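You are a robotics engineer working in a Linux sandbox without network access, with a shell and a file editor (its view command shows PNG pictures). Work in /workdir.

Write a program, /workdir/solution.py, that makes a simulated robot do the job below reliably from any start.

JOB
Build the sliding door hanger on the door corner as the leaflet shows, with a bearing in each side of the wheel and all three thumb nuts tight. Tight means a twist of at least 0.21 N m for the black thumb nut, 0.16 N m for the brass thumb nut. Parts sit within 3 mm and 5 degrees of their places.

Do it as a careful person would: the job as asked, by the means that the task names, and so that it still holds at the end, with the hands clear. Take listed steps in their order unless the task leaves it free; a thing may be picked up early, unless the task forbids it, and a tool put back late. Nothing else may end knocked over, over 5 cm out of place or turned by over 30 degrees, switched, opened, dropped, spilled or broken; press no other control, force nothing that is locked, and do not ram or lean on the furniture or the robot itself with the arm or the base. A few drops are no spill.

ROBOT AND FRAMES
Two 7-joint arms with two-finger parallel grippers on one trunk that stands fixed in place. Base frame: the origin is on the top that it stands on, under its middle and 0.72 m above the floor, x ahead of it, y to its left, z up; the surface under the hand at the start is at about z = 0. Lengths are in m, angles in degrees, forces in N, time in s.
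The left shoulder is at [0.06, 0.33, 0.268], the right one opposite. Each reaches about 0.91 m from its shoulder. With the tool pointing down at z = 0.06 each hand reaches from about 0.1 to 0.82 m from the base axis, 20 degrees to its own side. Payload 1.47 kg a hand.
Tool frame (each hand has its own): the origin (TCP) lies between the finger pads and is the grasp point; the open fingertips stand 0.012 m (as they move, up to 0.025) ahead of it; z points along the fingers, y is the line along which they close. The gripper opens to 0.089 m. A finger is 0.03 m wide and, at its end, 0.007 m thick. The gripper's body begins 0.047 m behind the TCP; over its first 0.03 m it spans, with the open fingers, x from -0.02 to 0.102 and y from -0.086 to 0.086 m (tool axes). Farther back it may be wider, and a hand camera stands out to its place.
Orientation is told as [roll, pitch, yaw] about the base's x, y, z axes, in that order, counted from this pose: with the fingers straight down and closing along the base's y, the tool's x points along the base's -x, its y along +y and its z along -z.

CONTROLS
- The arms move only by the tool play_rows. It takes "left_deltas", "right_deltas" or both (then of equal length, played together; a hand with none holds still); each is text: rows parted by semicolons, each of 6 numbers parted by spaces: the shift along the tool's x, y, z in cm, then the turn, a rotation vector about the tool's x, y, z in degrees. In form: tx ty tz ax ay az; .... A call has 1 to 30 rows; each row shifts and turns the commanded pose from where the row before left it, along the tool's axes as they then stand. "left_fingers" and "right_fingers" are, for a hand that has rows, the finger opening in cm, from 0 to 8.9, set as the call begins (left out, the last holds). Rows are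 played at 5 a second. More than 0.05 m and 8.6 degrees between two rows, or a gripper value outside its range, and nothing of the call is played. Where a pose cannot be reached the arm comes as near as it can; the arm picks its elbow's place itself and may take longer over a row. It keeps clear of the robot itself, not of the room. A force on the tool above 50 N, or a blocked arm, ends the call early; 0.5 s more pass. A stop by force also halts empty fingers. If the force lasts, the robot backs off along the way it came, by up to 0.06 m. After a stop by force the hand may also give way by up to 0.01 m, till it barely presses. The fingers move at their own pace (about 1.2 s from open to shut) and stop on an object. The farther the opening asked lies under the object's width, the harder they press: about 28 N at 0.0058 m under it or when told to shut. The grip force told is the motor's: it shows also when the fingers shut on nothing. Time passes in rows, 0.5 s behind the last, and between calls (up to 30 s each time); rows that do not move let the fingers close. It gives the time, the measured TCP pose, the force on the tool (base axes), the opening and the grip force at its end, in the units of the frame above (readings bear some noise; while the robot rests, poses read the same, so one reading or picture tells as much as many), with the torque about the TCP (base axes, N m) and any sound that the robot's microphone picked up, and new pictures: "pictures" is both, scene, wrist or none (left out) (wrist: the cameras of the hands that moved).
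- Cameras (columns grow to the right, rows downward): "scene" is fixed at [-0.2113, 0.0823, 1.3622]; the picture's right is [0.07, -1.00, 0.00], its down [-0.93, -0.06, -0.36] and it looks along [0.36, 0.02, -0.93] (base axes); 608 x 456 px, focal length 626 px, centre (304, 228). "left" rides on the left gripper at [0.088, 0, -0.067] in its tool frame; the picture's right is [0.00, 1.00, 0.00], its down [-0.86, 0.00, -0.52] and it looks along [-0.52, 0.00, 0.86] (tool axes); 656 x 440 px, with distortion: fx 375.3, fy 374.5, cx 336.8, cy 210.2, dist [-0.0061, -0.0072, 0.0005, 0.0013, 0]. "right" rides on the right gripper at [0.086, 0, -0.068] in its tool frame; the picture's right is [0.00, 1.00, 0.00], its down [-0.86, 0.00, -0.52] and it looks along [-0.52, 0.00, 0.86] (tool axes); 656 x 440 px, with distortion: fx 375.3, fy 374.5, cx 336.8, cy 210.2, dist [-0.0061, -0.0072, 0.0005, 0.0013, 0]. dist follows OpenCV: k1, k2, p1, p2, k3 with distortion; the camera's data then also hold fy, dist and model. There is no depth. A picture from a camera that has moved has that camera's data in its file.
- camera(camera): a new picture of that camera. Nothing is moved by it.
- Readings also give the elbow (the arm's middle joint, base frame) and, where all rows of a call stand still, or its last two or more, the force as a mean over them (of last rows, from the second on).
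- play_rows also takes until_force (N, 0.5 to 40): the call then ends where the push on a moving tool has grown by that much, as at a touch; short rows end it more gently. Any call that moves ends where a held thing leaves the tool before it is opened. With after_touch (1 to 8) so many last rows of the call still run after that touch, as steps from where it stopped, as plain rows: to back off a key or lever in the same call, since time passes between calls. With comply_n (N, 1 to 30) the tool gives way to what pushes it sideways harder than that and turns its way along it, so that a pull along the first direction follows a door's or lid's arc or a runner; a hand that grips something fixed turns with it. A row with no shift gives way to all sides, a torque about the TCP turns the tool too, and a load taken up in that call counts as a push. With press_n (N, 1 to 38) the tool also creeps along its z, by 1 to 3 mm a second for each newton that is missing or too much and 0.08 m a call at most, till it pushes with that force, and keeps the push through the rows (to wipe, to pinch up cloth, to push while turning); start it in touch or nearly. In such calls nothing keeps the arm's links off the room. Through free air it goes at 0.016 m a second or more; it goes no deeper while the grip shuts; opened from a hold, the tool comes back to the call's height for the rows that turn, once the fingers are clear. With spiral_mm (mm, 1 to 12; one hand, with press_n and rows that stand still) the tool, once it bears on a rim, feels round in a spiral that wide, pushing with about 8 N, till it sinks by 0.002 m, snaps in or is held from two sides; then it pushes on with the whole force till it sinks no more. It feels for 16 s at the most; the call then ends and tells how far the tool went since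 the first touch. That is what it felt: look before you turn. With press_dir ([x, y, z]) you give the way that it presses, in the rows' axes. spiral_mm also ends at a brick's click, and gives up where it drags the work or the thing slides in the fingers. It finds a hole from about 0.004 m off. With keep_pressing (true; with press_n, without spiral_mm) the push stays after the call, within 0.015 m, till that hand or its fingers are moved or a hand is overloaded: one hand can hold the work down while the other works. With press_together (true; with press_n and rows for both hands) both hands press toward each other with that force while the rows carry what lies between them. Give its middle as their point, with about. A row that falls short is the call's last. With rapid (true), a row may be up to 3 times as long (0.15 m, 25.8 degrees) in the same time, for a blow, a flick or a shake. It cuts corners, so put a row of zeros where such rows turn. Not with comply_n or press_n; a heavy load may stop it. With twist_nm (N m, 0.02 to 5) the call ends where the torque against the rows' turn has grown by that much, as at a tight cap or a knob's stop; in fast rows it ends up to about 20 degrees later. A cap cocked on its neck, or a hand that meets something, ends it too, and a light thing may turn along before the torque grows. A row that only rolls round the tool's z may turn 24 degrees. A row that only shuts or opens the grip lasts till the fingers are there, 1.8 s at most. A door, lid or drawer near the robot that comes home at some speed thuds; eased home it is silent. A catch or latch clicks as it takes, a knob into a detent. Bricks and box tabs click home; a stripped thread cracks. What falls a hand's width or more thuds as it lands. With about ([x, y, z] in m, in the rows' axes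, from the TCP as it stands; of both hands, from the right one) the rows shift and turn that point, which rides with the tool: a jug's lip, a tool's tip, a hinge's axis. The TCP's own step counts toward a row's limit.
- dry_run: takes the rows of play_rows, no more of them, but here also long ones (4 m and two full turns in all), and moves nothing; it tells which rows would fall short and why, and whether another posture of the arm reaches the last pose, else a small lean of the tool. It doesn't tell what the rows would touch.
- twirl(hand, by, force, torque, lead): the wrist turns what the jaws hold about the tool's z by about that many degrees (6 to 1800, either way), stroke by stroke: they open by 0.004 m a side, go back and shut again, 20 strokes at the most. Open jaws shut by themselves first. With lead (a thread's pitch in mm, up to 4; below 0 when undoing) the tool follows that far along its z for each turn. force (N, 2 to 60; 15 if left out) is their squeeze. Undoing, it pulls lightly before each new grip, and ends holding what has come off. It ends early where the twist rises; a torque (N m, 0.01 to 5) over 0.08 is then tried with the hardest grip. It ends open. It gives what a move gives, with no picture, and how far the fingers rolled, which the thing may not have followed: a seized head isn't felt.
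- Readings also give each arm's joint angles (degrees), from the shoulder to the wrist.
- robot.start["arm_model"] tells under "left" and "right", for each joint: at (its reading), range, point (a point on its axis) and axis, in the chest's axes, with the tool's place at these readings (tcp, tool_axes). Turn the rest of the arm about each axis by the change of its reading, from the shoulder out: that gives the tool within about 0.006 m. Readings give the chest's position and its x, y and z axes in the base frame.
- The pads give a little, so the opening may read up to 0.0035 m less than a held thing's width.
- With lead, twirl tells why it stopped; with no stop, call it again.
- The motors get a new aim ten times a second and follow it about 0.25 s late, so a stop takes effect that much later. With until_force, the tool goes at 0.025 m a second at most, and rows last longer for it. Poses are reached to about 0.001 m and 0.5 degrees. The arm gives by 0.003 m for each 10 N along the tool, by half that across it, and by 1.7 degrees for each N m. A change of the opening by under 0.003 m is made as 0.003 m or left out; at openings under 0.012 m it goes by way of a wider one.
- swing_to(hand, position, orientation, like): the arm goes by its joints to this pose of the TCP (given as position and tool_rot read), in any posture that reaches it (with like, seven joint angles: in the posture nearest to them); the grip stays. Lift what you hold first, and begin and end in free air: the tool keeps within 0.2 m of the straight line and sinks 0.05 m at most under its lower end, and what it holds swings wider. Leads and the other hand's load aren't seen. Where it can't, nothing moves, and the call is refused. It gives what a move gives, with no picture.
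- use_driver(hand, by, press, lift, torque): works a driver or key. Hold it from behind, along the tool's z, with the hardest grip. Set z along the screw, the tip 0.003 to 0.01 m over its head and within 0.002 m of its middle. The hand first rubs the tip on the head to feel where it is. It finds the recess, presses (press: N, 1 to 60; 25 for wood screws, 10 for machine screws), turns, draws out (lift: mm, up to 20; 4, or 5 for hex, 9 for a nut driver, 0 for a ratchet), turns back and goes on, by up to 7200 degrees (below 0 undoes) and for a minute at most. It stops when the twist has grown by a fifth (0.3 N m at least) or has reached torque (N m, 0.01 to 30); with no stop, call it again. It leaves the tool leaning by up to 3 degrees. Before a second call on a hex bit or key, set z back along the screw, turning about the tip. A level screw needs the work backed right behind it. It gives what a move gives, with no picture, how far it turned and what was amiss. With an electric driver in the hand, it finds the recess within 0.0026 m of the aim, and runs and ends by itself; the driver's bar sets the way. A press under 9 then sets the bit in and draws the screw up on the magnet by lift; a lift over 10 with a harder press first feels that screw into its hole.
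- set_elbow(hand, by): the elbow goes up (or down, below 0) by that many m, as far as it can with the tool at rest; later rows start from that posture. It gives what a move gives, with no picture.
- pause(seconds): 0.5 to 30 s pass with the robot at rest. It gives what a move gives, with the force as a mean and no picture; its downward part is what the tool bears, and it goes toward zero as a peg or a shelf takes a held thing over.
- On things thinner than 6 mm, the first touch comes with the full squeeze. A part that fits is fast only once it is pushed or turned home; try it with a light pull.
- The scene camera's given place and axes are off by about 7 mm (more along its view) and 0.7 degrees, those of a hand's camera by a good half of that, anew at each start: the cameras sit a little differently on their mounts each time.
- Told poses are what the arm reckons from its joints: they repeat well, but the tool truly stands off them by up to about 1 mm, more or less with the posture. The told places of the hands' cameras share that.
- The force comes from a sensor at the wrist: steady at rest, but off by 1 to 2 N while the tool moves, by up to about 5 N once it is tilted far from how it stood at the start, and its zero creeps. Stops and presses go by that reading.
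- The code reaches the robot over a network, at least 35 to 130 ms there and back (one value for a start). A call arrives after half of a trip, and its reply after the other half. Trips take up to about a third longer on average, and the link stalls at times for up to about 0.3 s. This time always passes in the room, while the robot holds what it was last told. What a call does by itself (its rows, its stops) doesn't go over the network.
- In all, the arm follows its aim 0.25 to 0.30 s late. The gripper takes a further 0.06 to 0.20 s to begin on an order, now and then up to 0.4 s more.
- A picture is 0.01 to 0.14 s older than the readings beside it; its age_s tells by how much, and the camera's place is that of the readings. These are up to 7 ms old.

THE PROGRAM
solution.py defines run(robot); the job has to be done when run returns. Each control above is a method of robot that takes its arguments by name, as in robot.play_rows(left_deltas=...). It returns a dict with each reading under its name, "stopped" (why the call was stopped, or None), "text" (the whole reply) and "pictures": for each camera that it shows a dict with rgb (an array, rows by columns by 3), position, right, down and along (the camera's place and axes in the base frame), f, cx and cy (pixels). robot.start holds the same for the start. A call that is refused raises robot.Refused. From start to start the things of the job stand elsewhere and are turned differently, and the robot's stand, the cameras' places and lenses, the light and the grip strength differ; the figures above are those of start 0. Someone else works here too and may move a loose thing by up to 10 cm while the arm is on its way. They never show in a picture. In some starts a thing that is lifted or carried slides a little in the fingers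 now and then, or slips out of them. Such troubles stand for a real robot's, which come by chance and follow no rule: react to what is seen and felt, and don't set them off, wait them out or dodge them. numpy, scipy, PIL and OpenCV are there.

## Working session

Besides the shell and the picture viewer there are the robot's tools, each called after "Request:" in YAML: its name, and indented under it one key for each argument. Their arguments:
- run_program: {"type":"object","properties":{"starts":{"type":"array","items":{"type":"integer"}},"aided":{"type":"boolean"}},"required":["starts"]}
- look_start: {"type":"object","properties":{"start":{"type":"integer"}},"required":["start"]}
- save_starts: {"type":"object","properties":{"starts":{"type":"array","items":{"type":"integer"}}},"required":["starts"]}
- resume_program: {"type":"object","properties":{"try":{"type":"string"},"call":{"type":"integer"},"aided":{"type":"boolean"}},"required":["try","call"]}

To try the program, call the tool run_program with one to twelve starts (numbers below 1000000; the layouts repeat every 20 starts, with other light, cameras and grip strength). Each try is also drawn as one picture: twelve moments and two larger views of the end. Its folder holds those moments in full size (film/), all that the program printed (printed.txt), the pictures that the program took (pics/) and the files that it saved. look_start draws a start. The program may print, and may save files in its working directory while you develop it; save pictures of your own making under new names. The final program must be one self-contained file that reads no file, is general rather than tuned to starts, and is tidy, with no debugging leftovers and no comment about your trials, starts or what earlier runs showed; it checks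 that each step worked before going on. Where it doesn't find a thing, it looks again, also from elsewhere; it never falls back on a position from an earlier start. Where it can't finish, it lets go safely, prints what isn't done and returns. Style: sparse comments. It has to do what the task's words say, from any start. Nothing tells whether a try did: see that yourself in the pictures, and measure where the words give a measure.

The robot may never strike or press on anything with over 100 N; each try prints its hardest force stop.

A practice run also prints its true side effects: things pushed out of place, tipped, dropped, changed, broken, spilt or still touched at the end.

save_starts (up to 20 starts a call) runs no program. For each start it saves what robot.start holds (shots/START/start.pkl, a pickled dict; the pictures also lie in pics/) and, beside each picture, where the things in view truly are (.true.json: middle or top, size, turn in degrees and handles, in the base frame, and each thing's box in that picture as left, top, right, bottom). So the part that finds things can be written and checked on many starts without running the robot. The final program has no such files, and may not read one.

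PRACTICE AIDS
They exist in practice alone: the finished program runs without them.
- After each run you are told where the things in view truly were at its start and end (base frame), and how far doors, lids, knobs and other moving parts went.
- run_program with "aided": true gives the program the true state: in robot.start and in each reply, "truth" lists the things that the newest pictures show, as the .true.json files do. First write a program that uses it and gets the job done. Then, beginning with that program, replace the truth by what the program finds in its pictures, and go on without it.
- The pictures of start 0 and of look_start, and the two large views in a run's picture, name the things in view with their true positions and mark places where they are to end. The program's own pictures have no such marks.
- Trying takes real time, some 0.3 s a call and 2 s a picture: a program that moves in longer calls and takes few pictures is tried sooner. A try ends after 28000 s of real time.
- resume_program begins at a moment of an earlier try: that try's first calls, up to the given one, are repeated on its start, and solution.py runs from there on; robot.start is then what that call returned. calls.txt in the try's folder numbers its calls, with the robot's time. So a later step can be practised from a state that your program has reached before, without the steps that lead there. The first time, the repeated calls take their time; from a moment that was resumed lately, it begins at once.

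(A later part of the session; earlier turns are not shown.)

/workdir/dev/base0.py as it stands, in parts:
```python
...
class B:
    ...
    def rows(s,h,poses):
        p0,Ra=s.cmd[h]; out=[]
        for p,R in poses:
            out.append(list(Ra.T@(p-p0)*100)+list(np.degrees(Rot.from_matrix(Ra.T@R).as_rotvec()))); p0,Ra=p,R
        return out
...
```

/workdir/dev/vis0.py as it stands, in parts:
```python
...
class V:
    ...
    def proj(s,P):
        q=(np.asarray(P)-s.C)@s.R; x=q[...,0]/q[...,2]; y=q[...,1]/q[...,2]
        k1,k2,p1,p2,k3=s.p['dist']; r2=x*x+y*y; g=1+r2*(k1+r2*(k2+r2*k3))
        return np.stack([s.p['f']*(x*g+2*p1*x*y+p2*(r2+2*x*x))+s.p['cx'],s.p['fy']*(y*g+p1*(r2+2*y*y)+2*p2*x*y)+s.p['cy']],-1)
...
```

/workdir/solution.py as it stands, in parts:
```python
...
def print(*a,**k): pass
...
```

View /workdir/tmp/a.png

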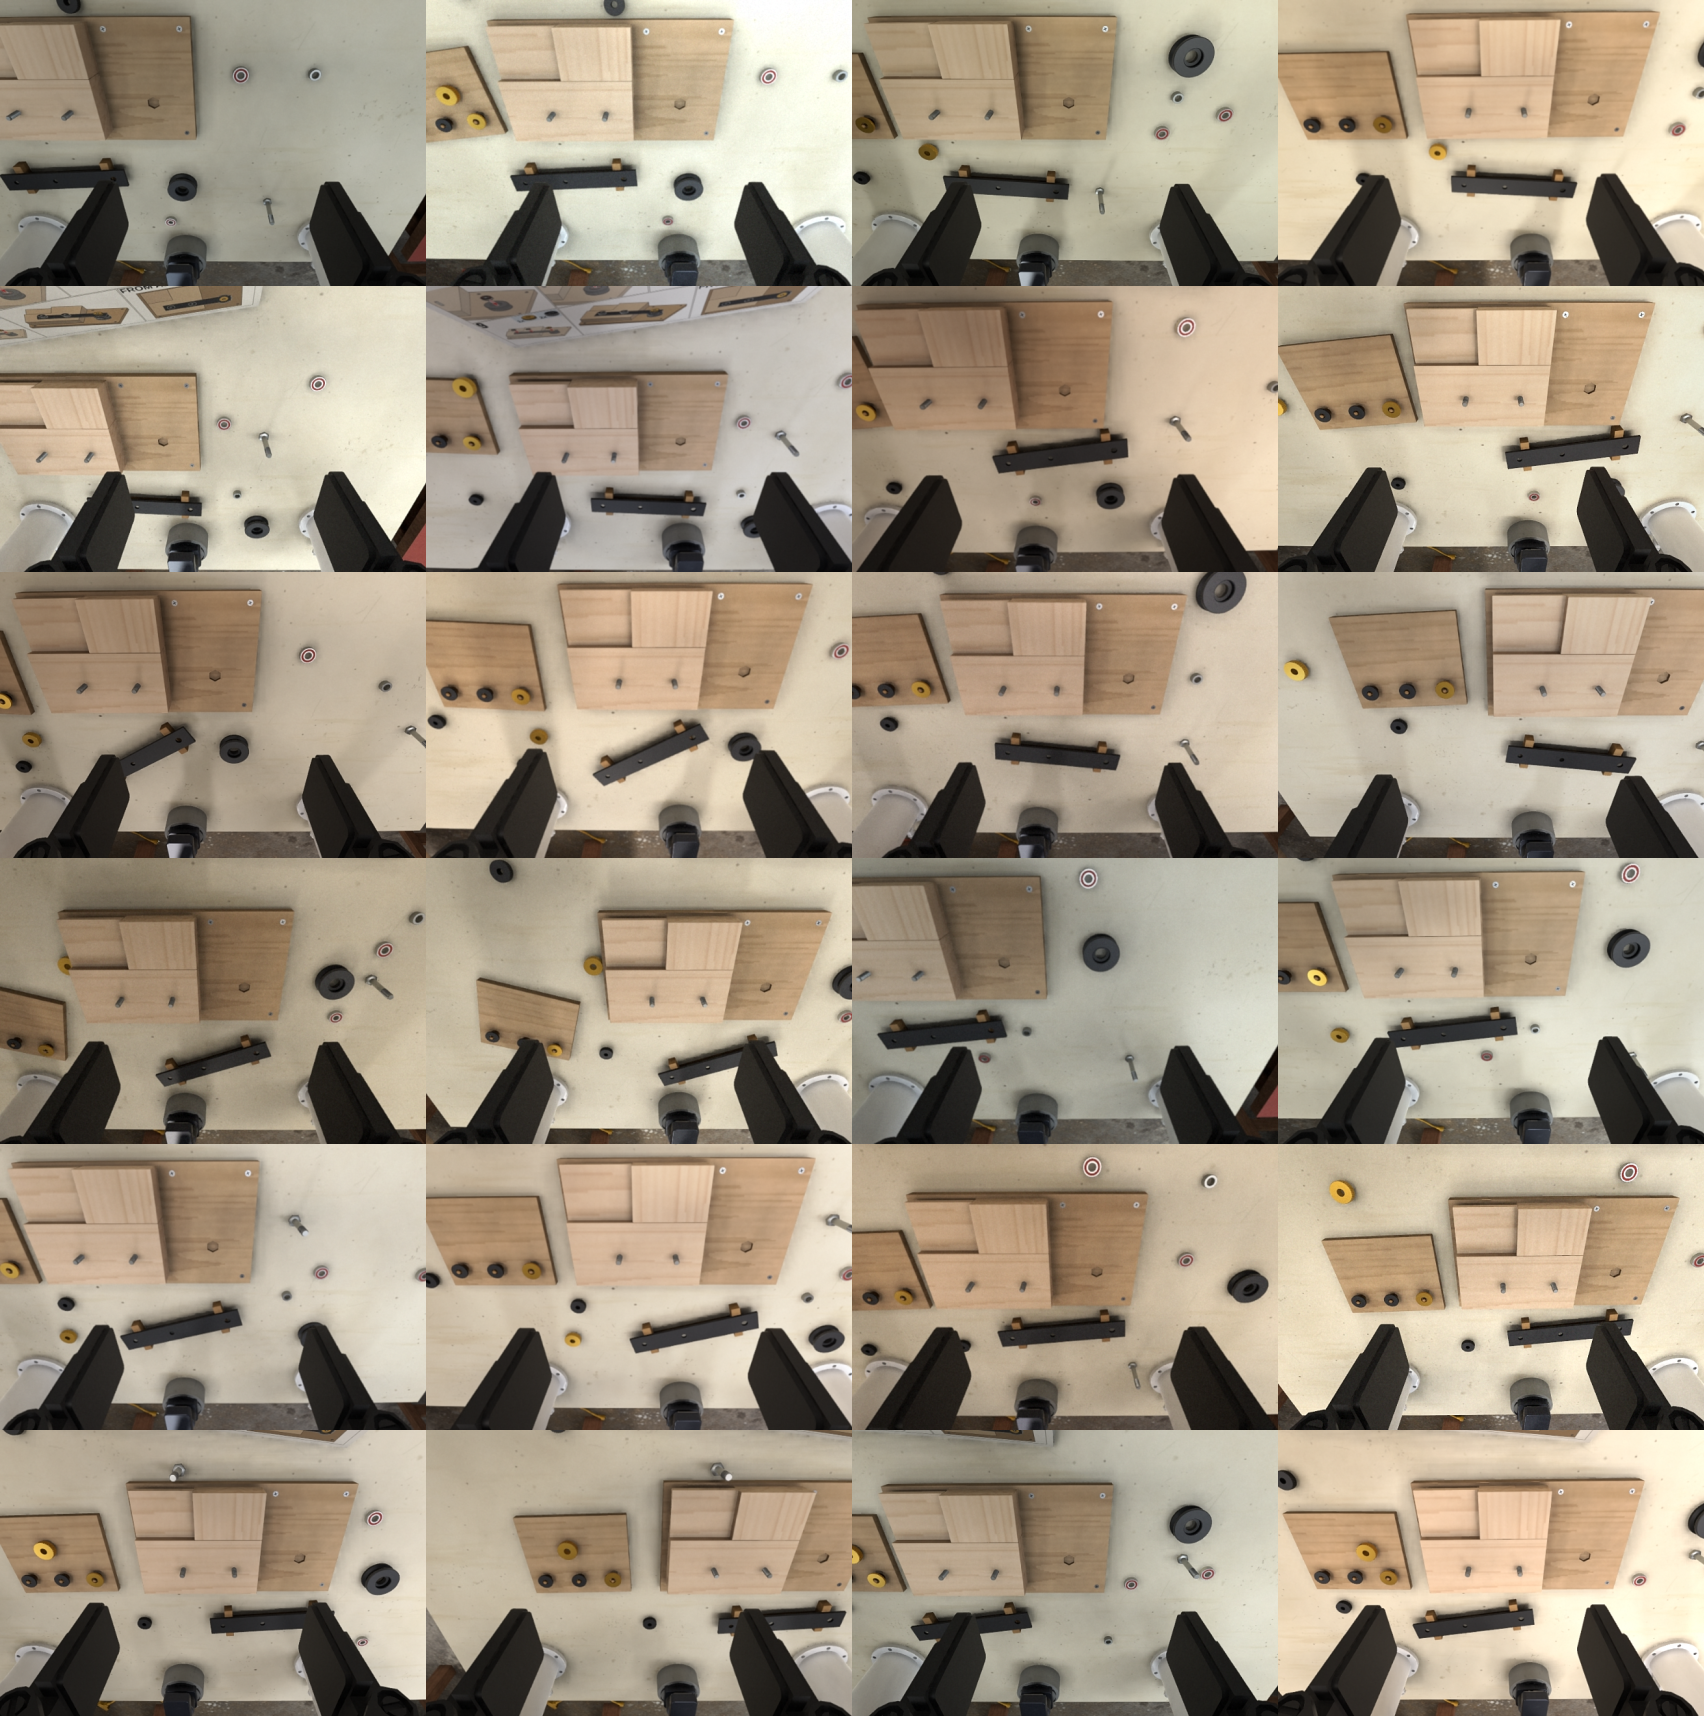

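Request:
run_program:
  starts: [112,113,114,115,116,117,118,119]
  aided: true

```text
start 112: the program ran to its end; ended at 55 s after 44 calls; force stops 0; side effects: none; picture: runs/011_start112/film.png
truly, at the start (base frame, m): ball bearing middle [0.382, -0.184, 0.004], turned 142.0 degrees; ball bearing middle [0.374, -0.257, 0.004], turned 13.0 degrees; grooved wheel middle [0.17, -0.168, 0.011], turned -161.0 degrees; hanger strap middle [0.111, 0.068, 0.021], turned -97.0 degrees; black washer middle [0.307, 0.427, 0.024], turned -91.0 degrees; black washer middle [0.306, 0.367, 0.024], turned -91.0 degrees; brass washer middle [0.304, 0.307, 0.024], turned -91.0 degrees; black thumb nut middle [0.464, 0.243, 0.006], turned 120.0 degrees; black thumb nut middle [0.273, 0.516, 0.006], turned -162.0 degrees; leaflet middle [0.572, -0.028, 0.133], turned -87.0 degrees; washer board middle [0.346, 0.366, 0.014], turned -91.0 degrees; strap rest middle [0.111, 0.067, 0.009], turned -97.0 degrees
truly, at the end (base frame, m): axle bolt middle [0.212, -0.355, 0.03], turned -74.0 degrees; ball bearing middle [0.382, -0.184, 0.004], turned 142.0 degrees; ball bearing middle [0.374, -0.257, 0.004], turned 13.0 degrees; grooved wheel middle [0.17, -0.168, 0.011], turned -161.0 degrees; steel spacer middle [0.245, -0.159, 0.005], turned -39.0 degrees; hanger strap middle [0.111, 0.068, 0.021], turned -97.0 degrees; black washer middle [0.307, 0.427, 0.024], turned -91.0 degrees; black washer middle [0.306, 0.367, 0.024], turned -91.0 degrees; brass washer middle [0.304, 0.307, 0.024], turned -91.0 degrees; black thumb nut middle [0.464, 0.243, 0.006], turned 120.0 degrees; black thumb nut middle [0.273, 0.516, 0.006], turned -162.0 degrees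; brass thumb nut middle [0.102, 0.232, 0.006], turned 73.0 degrees; washer board middle [0.346, 0.366, 0.014], turned -91.0 degrees; tape measure middle [0.63, 0.55, 0.033], turned -101.0 degrees

start 113: the program ran to its end; ended at 55 s after 44 calls; force stops 0; side effects: none; picture: runs/011_start113/film.png
truly, at the start (base frame, m): axle bolt middle [0.21, -0.277, 0.03], turned -120.0 degrees; ball bearing middle [0.292, -0.44, 0.004], turned -48.0 degrees; ball bearing middle [0.474, -0.232, 0.004], turned 165.0 degrees; grooved wheel middle [0.389, -0.296, 0.011], turned -7.0 degrees; steel spacer middle [0.297, -0.302, 0.005], turned -111.0 degrees; hanger strap middle [0.219, -0.068, 0.021], turned -93.0 degrees; black washer middle [0.293, 0.358, 0.024], turned -93.0 degrees; black washer middle [0.29, 0.298, 0.024], turned -93.0 degrees; brass washer middle [0.287, 0.238, 0.024], turned -93.0 degrees; black thumb nut middle [0.485, 0.313, 0.006], turned -81.0 degrees; black thumb nut middle [0.175, 0.17, 0.006], turned -63.0 degrees; brass thumb nut middle [0.154, 0.236, 0.006], turned 133.0 degrees; leaflet middle [0.625, 0.037, 0.133], turned -86.0 degrees; washer board middle [0.33, 0.296, 0.014], turned -93.0 degrees; strap rest middle [0.219, -0.068, 0.009], turned -93.0 degrees
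truly, at the end (base frame, m): axle bolt middle [0.21, -0.277, 0.03], turned -120.0 degrees; ball bearing middle [0.292, -0.44, 0.004], turned -48.0 degrees; ball bearing middle [0.474, -0.232, 0.004], turned 165.0 degrees; grooved wheel middle [0.389, -0.296, 0.011], turned -7.0 degrees; steel spacer middle [0.297, -0.302, 0.005], turned -111.0 degrees; hanger strap middle [0.219, -0.068, 0.021], turned -93.0 degrees; black washer middle [0.293, 0.358, 0.024], turned -93.0 degrees; black washer middle [0.29, 0.298, 0.024], turned -93.0 degrees; brass washer middle [0.287, 0.238, 0.024], turned -93.0 degrees; black thumb nut middle [0.485, 0.313, 0.006], turned -81.0 degrees; black thumb nut middle [0.175, 0.17, 0.006], turned -63.0 degrees; brass thumb nut middle [0.154, 0.236, 0.006], turned 133.0 degrees; washer board middle [0.33, 0.296, 0.014], turned -93.0 degrees

start 114: the program ran to its end; ended at 54 s after 44 calls; force stops 0; side effects: none; picture: runs/011_start114/film.png
truly, at the start (base frame, m): axle bolt middle [0.264, -0.252, 0.03], turned 140.0 degrees; ball bearing middle [0.255, -0.308, 0.004], turned -144.0 degrees; ball bearing middle [0.482, -0.302, 0.004], turned 117.0 degrees; grooved wheel middle [0.148, -0.26, 0.011], turned 157.0 degrees; steel spacer middle [0.338, -0.314, 0.005], turned -45.0 degrees; hanger strap middle [0.166, 0.012, 0.021], turned -97.0 degrees; black washer middle [0.26, 0.34, 0.024], turned -90.0 degrees; black washer middle [0.26, 0.28, 0.024], turned -90.0 degrees; brass washer middle [0.26, 0.22, 0.024], turned -90.0 degrees; black thumb nut middle [0.288, 0.46, 0.006], turned -103.0 degrees; black thumb nut middle [0.413, 0.275, 0.006], turned -63.0 degrees; brass thumb nut middle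 [0.049, 0.103, 0.006], turned 77.0 degrees; leaflet middle [0.568, 0.069, 0.133], turned -92.0 degrees; washer board middle [0.3, 0.28, 0.014], turned -90.0 degrees; strap rest middle [0.166, 0.011, 0.009], turned -97.0 degrees
truly, at the end (base frame, m): axle bolt middle [0.264, -0.252, 0.03], turned 140.0 degrees; ball bearing middle [0.255, -0.308, 0.004], turned -144.0 degrees; ball bearing middle [0.482, -0.302, 0.004], turned 117.0 degrees; grooved wheel middle [0.148, -0.26, 0.011], turned 157.0 degrees; steel spacer middle [0.338, -0.314, 0.005], turned -45.0 degrees; hanger strap middle [0.166, 0.012, 0.021], turned -97.0 degrees; black washer middle [0.26, 0.34, 0.024], turned -90.0 degrees; black washer middle [0.26, 0.28, 0.024], turned -90.0 degrees; brass washer middle [0.26, 0.22, 0.024], turned -90.0 degrees; black thumb nut middle [0.288, 0.46, 0.006], turned -103.0 degrees; black thumb nut middle [0.413, 0.275, 0.006], turned -63.0 degrees; brass thumb nut middle [0.049, 0.103, 0.006], turned 77.0 degrees; washer board middle [0.3, 0.28, 0.014], turned -90.0 degrees; tape measure middle [0.63, 0.45, 0.033], turned -101.0 degrees

start 115: the program ran to its end; ended at 58 s after 44 calls; force stops 0; side effects: none; picture: runs/011_start115/film.png
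truly, at the start (base frame, m): axle bolt middle [0.388, -0.326, 0.03], turned 162.0 degrees; ball bearing middle [0.436, -0.364, 0.004], turned 174.0 degrees; ball bearing middle [0.279, -0.229, 0.004], turned 42.0 degrees; grooved wheel middle [0.341, -0.411, 0.011], turned 137.0 degrees; steel spacer middle [0.365, -0.24, 0.005], turned 50.0 degrees; hanger strap middle [0.168, 0.019, 0.021], turned -79.0 degrees; black washer middle [0.303, 0.369, 0.024], turned -95.0 degrees; black washer middle [0.299, 0.31, 0.024], turned -95.0 degrees; brass washer middle [0.294, 0.25, 0.024], turned -95.0 degrees; black thumb nut middle [0.36, 0.27, 0.018], turned 152.0 degrees; black thumb nut middle [0.505, 0.366, 0.006], turned 130.0 degrees; brass thumb nut middle [0.169, 0.26, 0.006], turned -49.0 degrees; leaflet middle [0.611, 0.095, 0.133], turned -80.0 degrees; washer board middle [0.338, 0.306, 0.014], turned -95.0 degrees; strap rest middle [0.168, 0.018, 0.009], turned -79.0 degrees
truly, at the end (base frame, m): axle bolt middle [0.388, -0.326, 0.03], turned 162.0 degrees; ball bearing middle [0.436, -0.364, 0.004], turned 174.0 degrees; ball bearing middle [0.279, -0.229, 0.004], turned 42.0 degrees; grooved wheel middle [0.341, -0.411, 0.011], turned 137.0 degrees; steel spacer middle [0.365, -0.24, 0.005], turned 50.0 degrees; hanger strap middle [0.168, 0.019, 0.021], turned -79.0 degrees; black washer middle [0.303, 0.369, 0.024], turned -95.0 degrees; black washer middle [0.299, 0.31, 0.024], turned -95.0 degrees; brass washer middle [0.294, 0.25, 0.024], turned -95.0 degrees; black thumb nut middle [0.36, 0.27, 0.018], turned 152.0 degrees; black thumb nut middle [0.505, 0.366, 0.006], turned 130.0 degrees; brass thumb nut middle [0.169, 0.26, 0.006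], turned -49.0 degrees; washer board middle [0.338, 0.306, 0.014], turned -95.0 degrees

start 116: the program ran to its end; ended at 57 s after 44 calls; force stops 0; side effects: none; picture: runs/011_start116/film.png
truly, at the start (base frame, m): axle bolt middle [0.309, -0.229, 0.03], turned -73.0 degrees; ball bearing middle [0.203, -0.223, 0.004], turned 2.0 degrees; ball bearing middle [0.227, -0.325, 0.004], turned 83.0 degrees; grooved wheel middle [0.364, -0.306, 0.011], turned -104.0 degrees; steel spacer middle [0.402, -0.453, 0.005], turned 81.0 degrees; hanger strap middle [0.136, -0.001, 0.021], turned -90.0 degrees; black washer middle [0.286, 0.345, 0.024], turned -93.0 degrees; black washer middle [0.283, 0.285, 0.024], turned -93.0 degrees; brass washer middle [0.28, 0.226, 0.024], turned -93.0 degrees; black thumb nut middle [0.192, 0.19, 0.006], turned 7.0 degrees; black thumb nut middle [0.506, 0.268, 0.006], turned 150.0 degrees; brass thumb nut middle [0.342, 0.335, 0.018], turned 69.0 degrees; leaflet middle [0.622, -0.082, 0.133], turned -89.0 degrees; washer board middle [0.323, 0.283, 0.014], turned -93.0 degrees; strap rest middle [0.136, -0.001, 0.009], turned -90.0 degrees
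truly, at the end (base frame, m): axle bolt middle [0.309, -0.229, 0.03], turned -73.0 degrees; ball bearing middle [0.203, -0.223, 0.004], turned 2.0 degrees; ball bearing middle [0.227, -0.325, 0.004], turned 83.0 degrees; grooved wheel middle [0.364, -0.306, 0.011], turned -104.0 degrees; steel spacer middle [0.402, -0.453, 0.005], turned 81.0 degrees; hanger strap middle [0.136, -0.001, 0.021], turned -90.0 degrees; black washer middle [0.286, 0.345, 0.024], turned -93.0 degrees; black washer middle [0.283, 0.285, 0.024], turned -93.0 degrees; brass washer middle [0.28, 0.226, 0.024], turned -93.0 degrees; black thumb nut middle [0.192, 0.19, 0.006], turned 7.0 degrees; black thumb nut middle [0.506, 0.268, 0.006], turned 150.0 degrees; brass thumb nut middle [0.342, 0.335, 0.018], turned 69.0 degrees; washer board middle [0.323, 0.283, 0.014], turned -93.0 degrees; tape measure middle [0.63, 0.45, 0.033], turned -101.0 degrees

start 117: the program ran to its end; ended at 55 s after 44 calls; force stops 0; side effects: none; picture: runs/011_start117/film.png
truly, at the start (base frame, m): axle bolt middle [0.39, -0.448, 0.03], turned 140.0 degrees; ball bearing middle [0.182, -0.38, 0.004], turned -122.0 degrees; ball bearing middle [0.494, -0.294, 0.004], turned -148.0 degrees; grooved wheel middle [0.394, -0.324, 0.011], turned 122.0 degrees; steel spacer middle [0.538, -0.204, 0.005], turned -91.0 degrees; hanger strap middle [0.273, -0.158, 0.021], turned -85.0 degrees; black washer middle [0.322, 0.327, 0.024], turned -79.0 degrees; black washer middle [0.334, 0.268, 0.024], turned -79.0 degrees; brass washer middle [0.345, 0.209, 0.024], turned -79.0 degrees; black thumb nut middle [0.182, 0.121, 0.006], turned -149.0 degrees; black thumb nut middle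 [0.572, 0.116, 0.006], turned -8.0 degrees; brass thumb nut middle [0.389, 0.246, 0.018], turned 61.0 degrees; strap rest middle [0.273, -0.159, 0.009], turned -85.0 degrees; washer board middle [0.373, 0.275, 0.014], turned -79.0 degrees; leaflet middle [0.669, -0.152, 0.133], turned -91.0 degrees
truly, at the end (base frame, m): axle bolt middle [0.39, -0.448, 0.03], turned 140.0 degrees; ball bearing middle [0.182, -0.38, 0.004], turned -122.0 degrees; ball bearing middle [0.494, -0.294, 0.004], turned -148.0 degrees; grooved wheel middle [0.394, -0.324, 0.011], turned 122.0 degrees; steel spacer middle [0.538, -0.204, 0.005], turned -91.0 degrees; hanger strap middle [0.273, -0.158, 0.021], turned -85.0 degrees; black washer middle [0.322, 0.327, 0.024], turned -79.0 degrees; black washer middle [0.334, 0.268, 0.024], turned -79.0 degrees; brass washer middle [0.345, 0.209, 0.024], turned -79.0 degrees; black thumb nut middle [0.182, 0.121, 0.006], turned -149.0 degrees; black thumb nut middle [0.572, 0.116, 0.006], turned -8.0 degrees; brass thumb nut middle [0.389, 0.246, 0.018], turned 61.0 degrees; washer board middle [0.373, 0.275, 0.014], turned -79.0 degrees

start 118: the program ran to its end; ended at 57 s after 44 calls; force stops 0; side effects: none; picture: runs/011_start118/film.png
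truly, at the start (base frame, m): axle bolt middle [0.369, -0.338, 0.03], turned -106.0 degrees; ball bearing middle [0.409, -0.424, 0.004], turned 163.0 degrees; ball bearing middle [0.464, -0.498, 0.004], turned 61.0 degrees; grooved wheel middle [0.294, -0.331, 0.011], turned -133.0 degrees; steel spacer middle [0.168, -0.375, 0.005], turned -116.0 degrees; hanger strap middle [0.176, -0.211, 0.021], turned -82.0 degrees; black washer middle [0.257, 0.259, 0.024], turned -63.0 degrees; black washer middle [0.284, 0.205, 0.024], turned -63.0 degrees; brass washer middle [0.311, 0.151, 0.024], turned -63.0 degrees; black thumb nut middle [0.299, 0.311, 0.018], turned 74.0 degrees; black thumb nut middle [0.534, 0.167, 0.006], turned 127.0 degrees; brass thumb nut middle [0.4, 0.076, 0.006], turned -176.0 degrees; washer board middle [0.32, 0.223, 0.014], turned -63.0 degrees; leaflet middle [0.602, -0.238, 0.133], turned -102.0 degrees; tape measure middle [0.68, 0.35, 0.033], turned -101.0 degrees; strap rest middle [0.176, -0.211, 0.009], turned -82.0 degrees
truly, at the end (base frame, m): axle bolt middle [0.369, -0.338, 0.03], turned -106.0 degrees; ball bearing middle [0.409, -0.424, 0.004], turned 163.0 degrees; ball bearing middle [0.464, -0.498, 0.004], turned 61.0 degrees; grooved wheel middle [0.294, -0.331, 0.011], turned -133.0 degrees; steel spacer middle [0.168, -0.375, 0.005], turned -116.0 degrees; hanger strap middle [0.176, -0.211, 0.021], turned -82.0 degrees; black washer middle [0.257, 0.259, 0.024], turned -63.0 degrees; black washer middle [0.284, 0.205, 0.024], turned -63.0 degrees; brass washer middle [0.311, 0.151, 0.024], turned -63.0 degrees; black thumb nut middle [0.299, 0.311, 0.018], turned 74.0 degrees; black thumb nut middle [0.534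, 0.167, 0.006], turned 127.0 degrees; brass thumb nut middle [0.4, 0.076, 0.006], turned -176.0 degrees; washer board middle [0.32, 0.223, 0.014], turned -63.0 degrees; strap rest middle [0.176, -0.211, 0.009], turned -82.0 degrees

start 119: the program ran to its end; ended at 54 s after 44 calls; force stops 0; side effects: none; picture: runs/011_start119/film.png
truly, at the start (base frame, m): axle bolt middle [0.337, -0.339, 0.03], turned 113.0 degrees; ball bearing middle [0.289, -0.392, 0.004], turned -112.0 degrees; ball bearing middle [0.273, -0.241, 0.004], turned 6.0 degrees; grooved wheel middle [0.599, -0.262, 0.011], turned 90.0 degrees; steel spacer middle [0.366, -0.185, 0.005], turned 41.0 degrees; hanger strap middle [0.223, 0.028, 0.021], turned -87.0 degrees; black washer middle [0.336, 0.389, 0.024], turned -90.0 degrees; black washer middle [0.335, 0.329, 0.024], turned -90.0 degrees; brass washer middle [0.335, 0.269, 0.024], turned -90.0 degrees; black thumb nut middle [0.176, 0.326, 0.006], turned 103.0 degrees; black thumb nut middle [0.574, 0.02, 0.006], turned 121.0 degrees; brass thumb nut middle [0.516, 0.478, 0.006], turned 162.0 degrees; washer board middle [0.375, 0.329, 0.014], turned -90.0 degrees; strap rest middle [0.223, 0.027, 0.009], turned -87.0 degrees
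truly, at the end (base frame, m): axle bolt middle [0.337, -0.339, 0.03], turned 113.0 degrees; ball bearing middle [0.289, -0.392, 0.004], turned -112.0 degrees; ball bearing middle [0.273, -0.241, 0.004], turned 6.0 degrees; grooved wheel middle [0.599, -0.262, 0.011], turned 90.0 degrees; steel spacer middle [0.366, -0.185, 0.005], turned 41.0 degrees; hanger strap middle [0.223, 0.028, 0.021], turned -87.0 degrees; black washer middle [0.336, 0.389, 0.024], turned -90.0 degrees; black washer middle [0.335, 0.329, 0.024], turned -90.0 degrees; brass washer middle [0.335, 0.269, 0.024], turned -90.0 degrees; black thumb nut middle [0.176, 0.326, 0.006], turned 103.0 degrees; black thumb nut middle [0.574, 0.02, 0.006], turned 121.0 degrees; brass thumb nut middle [0.516, 0.478, 0.006], turned 162.0 degrees; washer board middle [0.375, 0.329, 0.014], turned -90.0 degrees
```

```bash
cd /workdir; mkdir -p data; for d in runs/010_start1* runs/011_start1*; do s=${d##*start}; ln -sfn ../$d data/$s; done; cat > tmp/m3.py <<'E'
import sys; sys.path.insert(0,'dev')
from vis0 import *
names=['axle bolt','ball bearing','grooved wheel','steel spacer','black washer','brass washer','black thumb nut','brass thumb nut']
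rng=np.random.default_rng(1); rows={n:[] for n in names}
for s in range(100,120):
    vs=[V(f,f.split('_')[-1][:-4]) for f in sorted(glob.glob('data/%d/s*.pkl'%s))]
    for n in names:
        c=[]
        for v in vs:
            for t in v.truth:
                if t['name']==n:
                    uv=v.proj(np.array(t['centre']))
                    if 30<uv[0]<626 and 30<uv[1]<280: c.append((v,uv,np.linalg.norm(v.C-t['centre'])))
        if c:
            v,uv,d=c[rng.integers(len(c))]; r=(0.045 if n in('axle bolt','grooved wheel') else 0.03)*375/d
            M=np.array([[r/75,0,uv[0]-r],[0,r/75,uv[1]-r]])
            rows[n].append(cv2.warpAffine(v.rgb,M,(150,150),flags=cv2.INTER_CUBIC|cv2.WARP_INVERSE_MAP))
cv2.imwrite('tmp/a.png',np.vstack([np.hstack(rows[n][:12]) for n in names])[...,::-1])
E
python tmp/m3.py
python - <<'E'
import pickle,glob,cv2,numpy as np
fs=sorted(glob.glob('/workdir/runs/00[5789]_start0/*_pre.pkl')+glob.glob('/workdir/runs/00[5789]_start0/*_over.pkl'))
print(fs)
ims=[cv2.resize(list(pickle.load(open(f,'rb'))['pictures'].values())[0]['rgb'],None,fx=.6,fy=.6,interpolation=cv2.INTER_AREA) for f in fs][:25]
ims+=[0*ims[0]]*(25-len(ims))
cv2.imwrite('/workdir/tmp/b.png',np.vstack([np.hstack(ims[i*5:i*5+5]) for i in range(5)])[...,::-1])
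E
```

```text
['/workdir/runs/005_start0/b1_over.pkl', '/workdir/runs/005_start0/b1_pre.pkl', '/workdir/runs/005_start0/bolt_over.pkl', '/workdir/runs/005_start0/bolt_pre.pkl', '/workdir/runs/007_start0/b1_over.pkl', '/workdir/runs/007_start0/b1_pre.pkl', '/workdir/runs/007_start0/b2_over.pkl', '/workdir/runs/007_start0/b2_pre.pkl', '/workdir/runs/007_start0/bolt_over.pkl', '/workdir/runs/007_start0/bolt_pre.pkl', '/workdir/runs/007_start0/w_over.pkl', '/workdir/runs/007_start0/wheel_pre.pkl', '/workdir/runs/008_start0/bw_over.pkl', '/workdir/runs/008_start0/bw_pre.pkl', '/workdir/runs/008_start0/n1_over.pkl', '/workdir/runs/008_start0/n1_pre.pkl', '/workdir/runs/008_start0/sp_over.pkl', '/workdir/runs/008_start0/sp_pre.pkl', '/workdir/runs/008_start0/strap_over.pkl', '/workdir/runs/008_start0/strap_pre.pkl', '/workdir/runs/008_start0/w1_over.pkl', '/workdir/runs/008_start0/w1_pre.pkl', '/workdir/runs/008_start0/w2_over.pkl', '/workdir/runs/008_start0/w2_pre.pkl']
```

View /workdir/tmp/a.png

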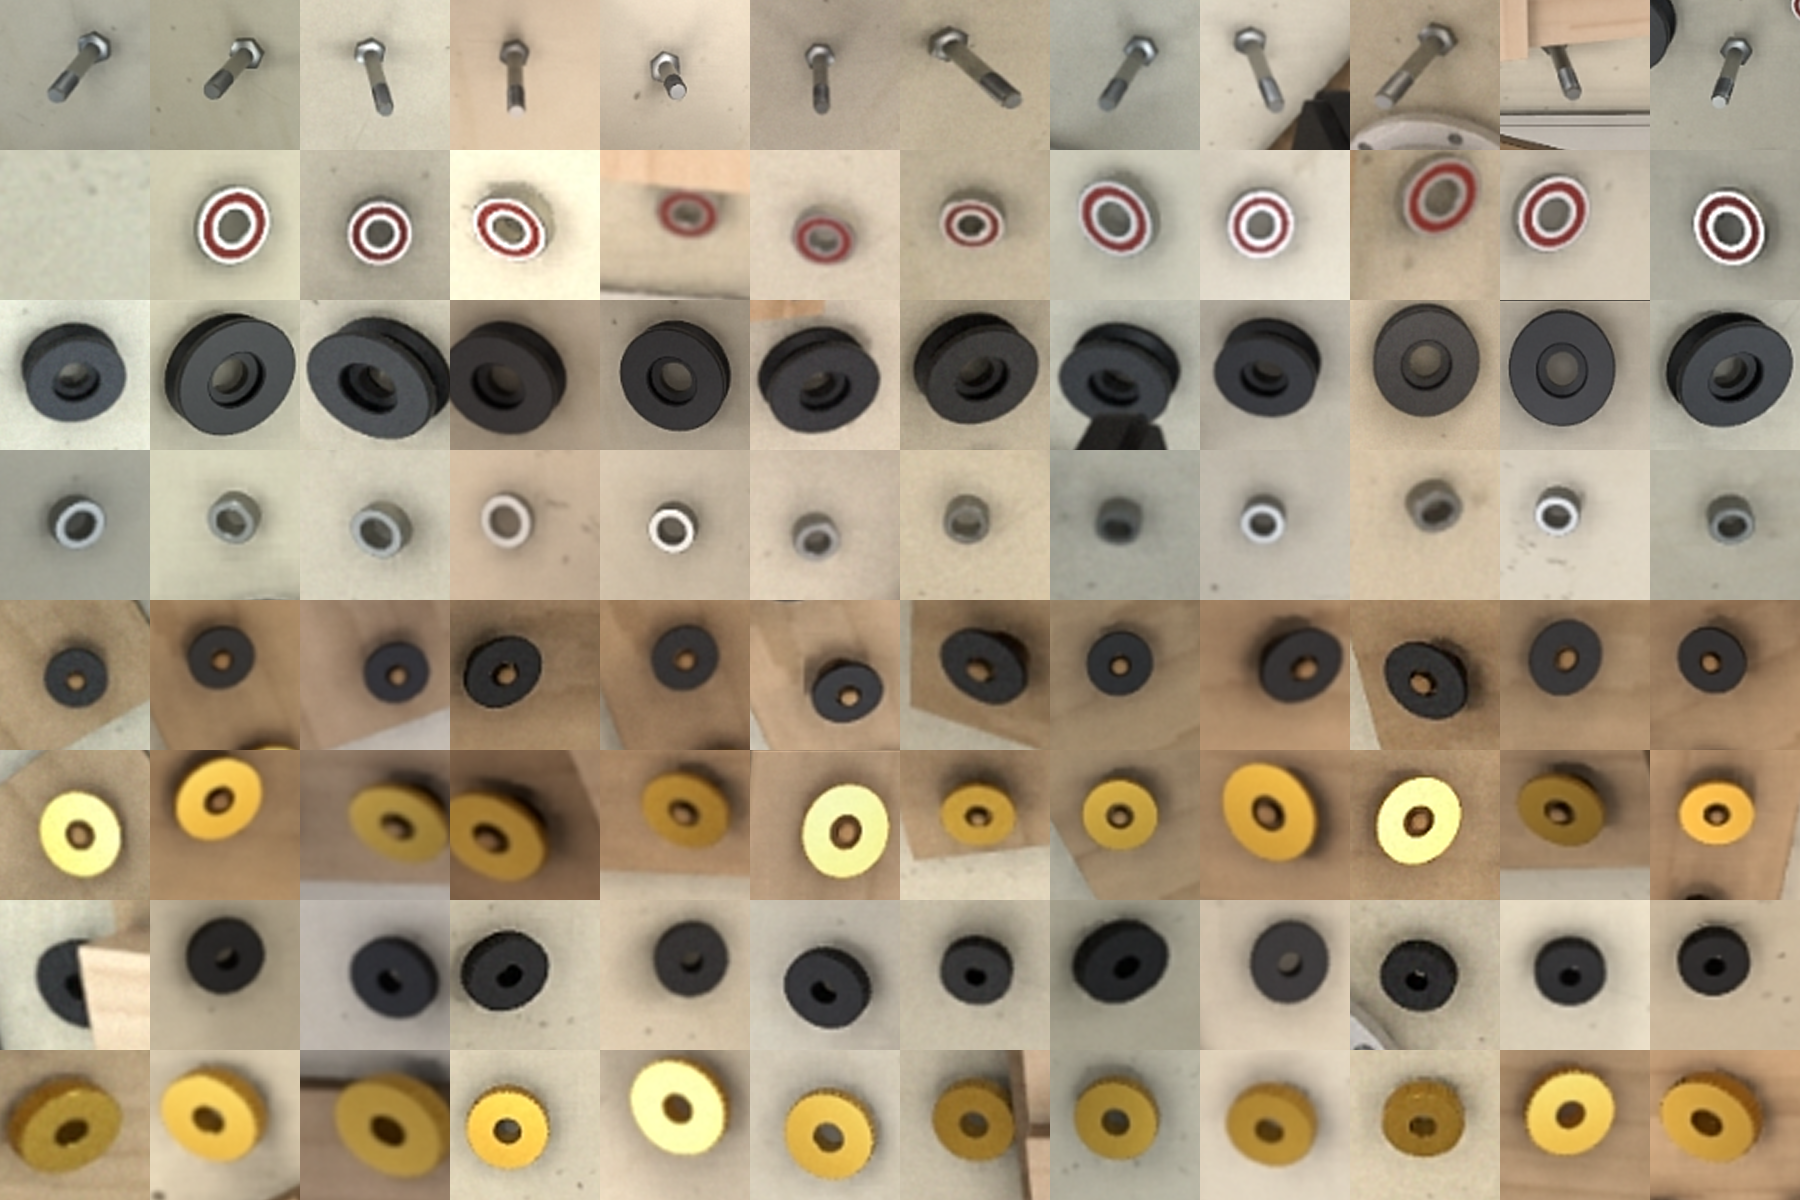

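View /workdir/tmp/b.png

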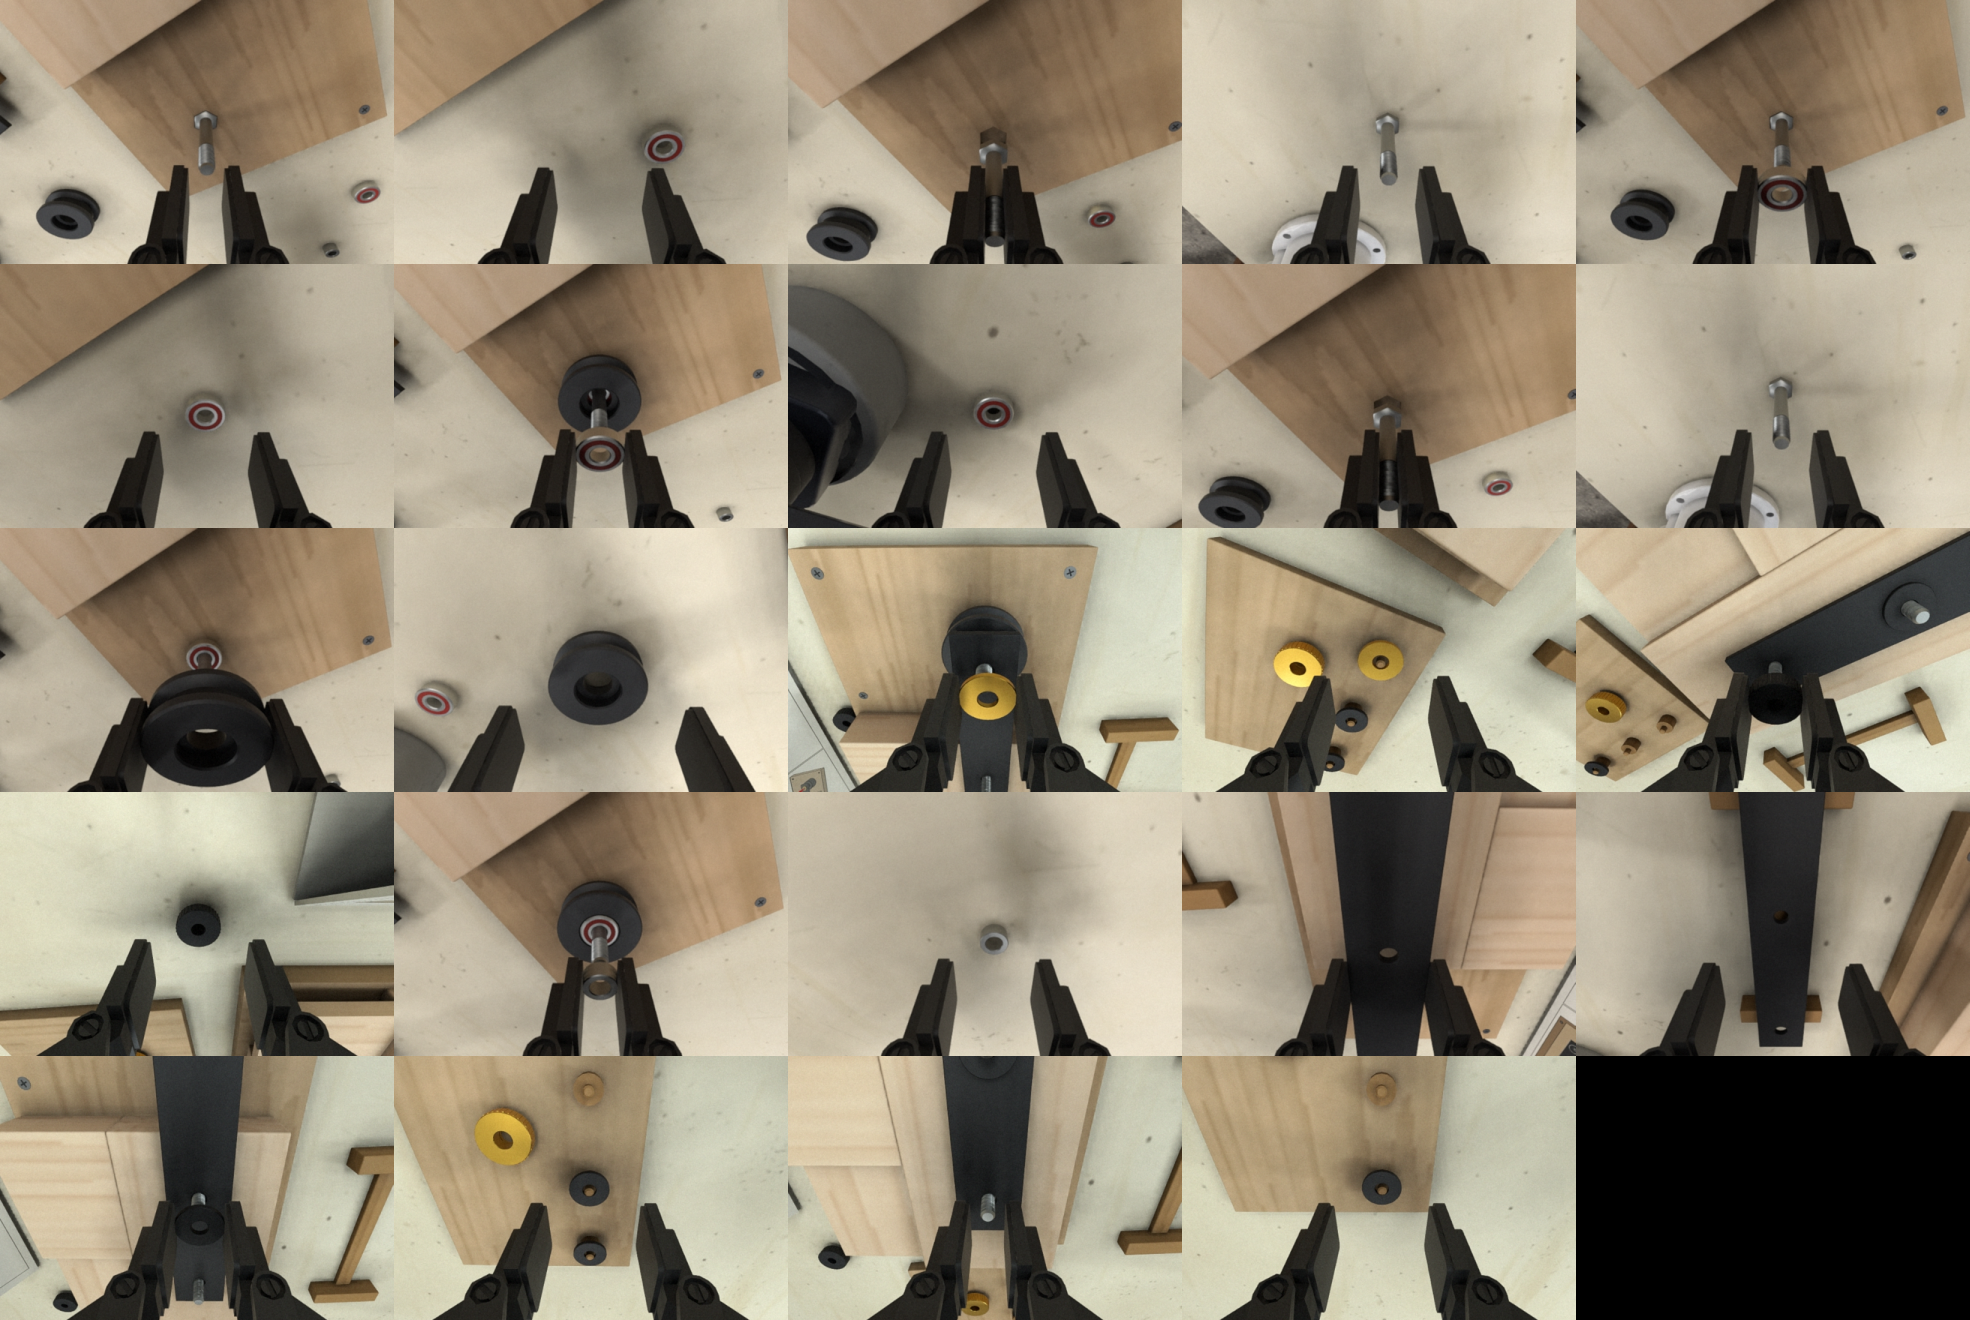

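```bash
cd /workdir; cat > tmp/m4.py <<'E'
import sys; sys.path.insert(0,'dev')
from vis0 import *
np.set_printoptions(precision=2,suppress=True,linewidth=200)
X,Y=np.meshgrid(np.arange(0.1,0.62,0.01),np.arange(-0.62,0.62,0.01)); P=np.c_[X.ravel(),Y.ravel(),0*X.ravel()]
for s in (100,102,103,107):
    vs=[V(f,f.split('_')[-1][:-4]) for f in sorted(glob.glob('data/%d/s*.pkl'%s))]
    o=[]
    for v in vs:
        uv=v.proj(P); ok=((P-v.C)@v.R[:,2]>0.1)&(uv[:,0]>0)&(uv[:,0]<655)&(uv[:,1]>0)&(uv[:,1]<270)
        c=v.rgb[uv[ok,1].astype(int),uv[ok,0].astype(int)].astype(float)+1
        a=np.log(c[:,0]/c[:,1]);b=np.log(c[:,1]/c[:,2]); k=(a+b<np.percentile(a+b,50))&(c[:,1]>80)
        o.append([np.median(a[k]),np.median(b[k]),np.median(c[k,1]),ok.sum()])
    print(s);print(np.array(o).T[:2]);print(np.array(o).T[2:].astype(int))
for s in range(100,120):
    v=V('data/%d/s00_right.pkl'%s); w=V('data/%d/s09_left.pkl'%s,'left'); print(s,v.rgb.shape,np.round([v.p['f'],v.p['fy'],v.p['cx'],v.p['cy']]),np.round(np.array(v.p['dist'])*100,1),np.round([w.p['f'],w.p['cx'],w.p['cy']]),np.round(np.array(w.p['dist'])*100,1))
print({k:(x if k!='rgb' else 0) for k,x in v.p.items()})
E
python tmp/m4.py
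```

```text
100
[[ 0.01  0.01  0.    0.01  0.01  0.01  0.    0.01  0.    0.   -0.    0.    0.   -0.01 -0.01 -0.01  0.   -0.  ]
 [ 0.08  0.08  0.08  0.08  0.09  0.09  0.08  0.09  0.09  0.1   0.09  0.1   0.1   0.08  0.08  0.09  0.08  0.08]]
[[ 184  167  179  194  191  180  169  170  170  201  215  195  217  216  238  227  244  247]
 [1765 1731 1621 1531 2175 1641 2081 1635 2236 1516 1533 1655 1831 1631 2071 1635 2186 2247]]
102
[[0.02 0.02 0.02 0.02 0.02 0.02 0.02 0.03 0.02 0.04 0.04 0.04 0.04 0.02 0.03 0.03 0.03 0.03]
 [0.1  0.1  0.1  0.1  0.1  0.1  0.1  0.1  0.1  0.05 0.05 0.04 0.06 0.04 0.04 0.04 0.04 0.04]]
[[ 246  228  210  243  199  206  195  205  219  192  194  183  192  198  213  175  198  189]
 [1777 1737 1610 1530 2186 1630 2082 1635 2240 1521 1533 1651 1813 1634 2086 1637 2184 2244]]
103
[[0.09 0.1  0.1  0.1  0.11 0.11 0.1  0.11 0.11 0.05 0.05 0.05 0.05 0.04 0.04 0.05 0.05 0.05]
 [0.15 0.14 0.14 0.14 0.15 0.14 0.15 0.15 0.15 0.13 0.13 0.13 0.13 0.12 0.12 0.13 0.13 0.13]]
[[ 233  187  209  196  185  180  160  151  196  203  198  200  208  246  239  217  205  209]
 [1782 1738 1612 1529 2174 1639 2081 1632 2235 1518 1533 1662 1807 1634 2078 1630 2194 2243]]
107
[[0.   0.   0.   0.   0.   0.   0.   0.   0.   0.02 0.02 0.02 0.02 0.01 0.01 0.02 0.01 0.01]
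 [0.07 0.07 0.07 0.07 0.07 0.07 0.07 0.08 0.07 0.11 0.09 0.1  0.1  0.08 0.08 0.1  0.09 0.09]]
[[ 209  204  194  201  196  187  187  179  189  163  178  173  176  215  192  181  219  211]
 [1768 1734 1617 1528 2169 1631 2084 1635 2239 1521 1532 1647 1813 1644 2069 1639 2195 2239]]
100 (440, 656, 3) [375. 374. 337. 210.] [-0.6 -0.7  0.   0.1  0. ] [375. 337. 210.] [-0.6 -0.7  0.   0.1  0. ]
101 (440, 656, 3) [375. 374. 337. 210.] [-0.6 -0.7  0.   0.1  0. ] [375. 337. 210.] [-0.6 -0.7  0.   0.1  0. ]
102 (440, 656, 3) [375. 374. 337. 210.] [-0.6 -0.7  0.   0.1  0. ] [375. 337. 210.] [-0.6 -0.7  0.   0.1  0. ]
103 (440, 656, 3) [375. 374. 337. 210.] [-0.6 -0.7  0.   0.1  0. ] [375. 337. 210.] [-0.6 -0.7  0.   0.1  0. ]
104 (440, 656, 3) [375. 374. 337. 210.] [-0.6 -0.7  0.   0.1  0. ] [375. 337. 210.] [-0.6 -0.7  0.   0.1  0. ]
105 (440, 656, 3) [375. 374. 337. 210.] [-0.6 -0.7  0.   0.1  0. ] [375. 337. 210.] [-0.6 -0.7  0.   0.1  0. ]
106 (440, 656, 3) [375. 374. 337. 210.] [-0.6 -0.7  0.   0.1  0. ] [375. 337. 210.] [-0.6 -0.7  0.   0.1  0. ]
107 (440, 656, 3) [375. 374. 337. 210.] [-0.6 -0.7  0.   0.1  0. ] [375. 337. 210.] [-0.6 -0.7  0.   0.1  0. ]
108 (440, 656, 3) [375. 374. 337. 210.] [-0.6 -0.7  0.   0.1  0. ] [375. 337. 210.] [-0.6 -0.7  0.   0.1  0. ]
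109 (440, 656, 3) [375. 374. 337. 210.] [-0.6 -0.7  0.   0.1  0. ] [375. 337. 210.] [-0.6 -0.7  0.   0.1  0. ]
110 (440, 656, 3) [375. 374. 337. 210.] [-0.6 -0.7  0.   0.1  0. ] [375. 337. 210.] [-0.6 -0.7  0.   0.1  0. ]
111 (440, 656, 3) [375. 374. 337. 210.] [-0.6 -0.7  0.   0.1  0. ] [375. 337. 210.] [-0.6 -0.7  0.   0.1  0. ]
112 (440, 656, 3) [375. 374. 337. 210.] [-0.6 -0.7  0.   0.1  0. ] [375. 337. 210.] [-0.6 -0.7  0.   0.1  0. ]
113 (440, 656, 3) [375. 374. 337. 210.] [-0.6 -0.7  0.   0.1  0. ] [375. 337. 210.] [-0.6 -0.7  0.   0.1  0. ]
114 (440, 656, 3) [375. 374. 337. 210.] [-0.6 -0.7  0.   0.1  0. ] [375. 337. 210.] [-0.6 -0.7  0.   0.1  0. ]
115 (440, 656, 3) [375. 374. 337. 210.] [-0.6 -0.7  0.   0.1  0. ] [375. 337. 210.] [-0.6 -0.7  0.   0.1  0. ]
116 (440, 656, 3) [375. 374. 337. 210.] [-0.6 -0.7  0.   0.1  0. ] [375. 337. 210.] [-0.6 -0.7  0.   0.1  0. ]
117 (440, 656, 3) [375. 374. 337. 210.] [-0.6 -0.7  0.   0.1  0. ] [375. 337. 210.] [-0.6 -0.7  0.   0.1  0. ]
118 (440, 656, 3) [375. 374. 337. 210.] [-0.6 -0.7  0.   0.1  0. ] [375. 337. 210.] [-0.6 -0.7  0.   0.1  0. ]
119 (440, 656, 3) [375. 374. 337. 210.] [-0.6 -0.7  0.   0.1  0. ] [375. 337. 210.] [-0.6 -0.7  0.   0.1  0. ]
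{'position': array([ 0.24, -0.46,  0.37]), 'right': array([-0.44,  0.9 ,  0.  ]), 'down': array([0.77, 0.37, 0.52]), 'along': array([ 0.47,  0.23, -0.86]), 'f': 375.3, 'cx': 336.8, 'cy': 210.2, 'fy': 374.5, 'dist': array([-0.01, -0.01,  0.  ,  0.  ,  0.  ]), 'model': 'radial', 'age_s': 0.03, 'rgb': 0}
```

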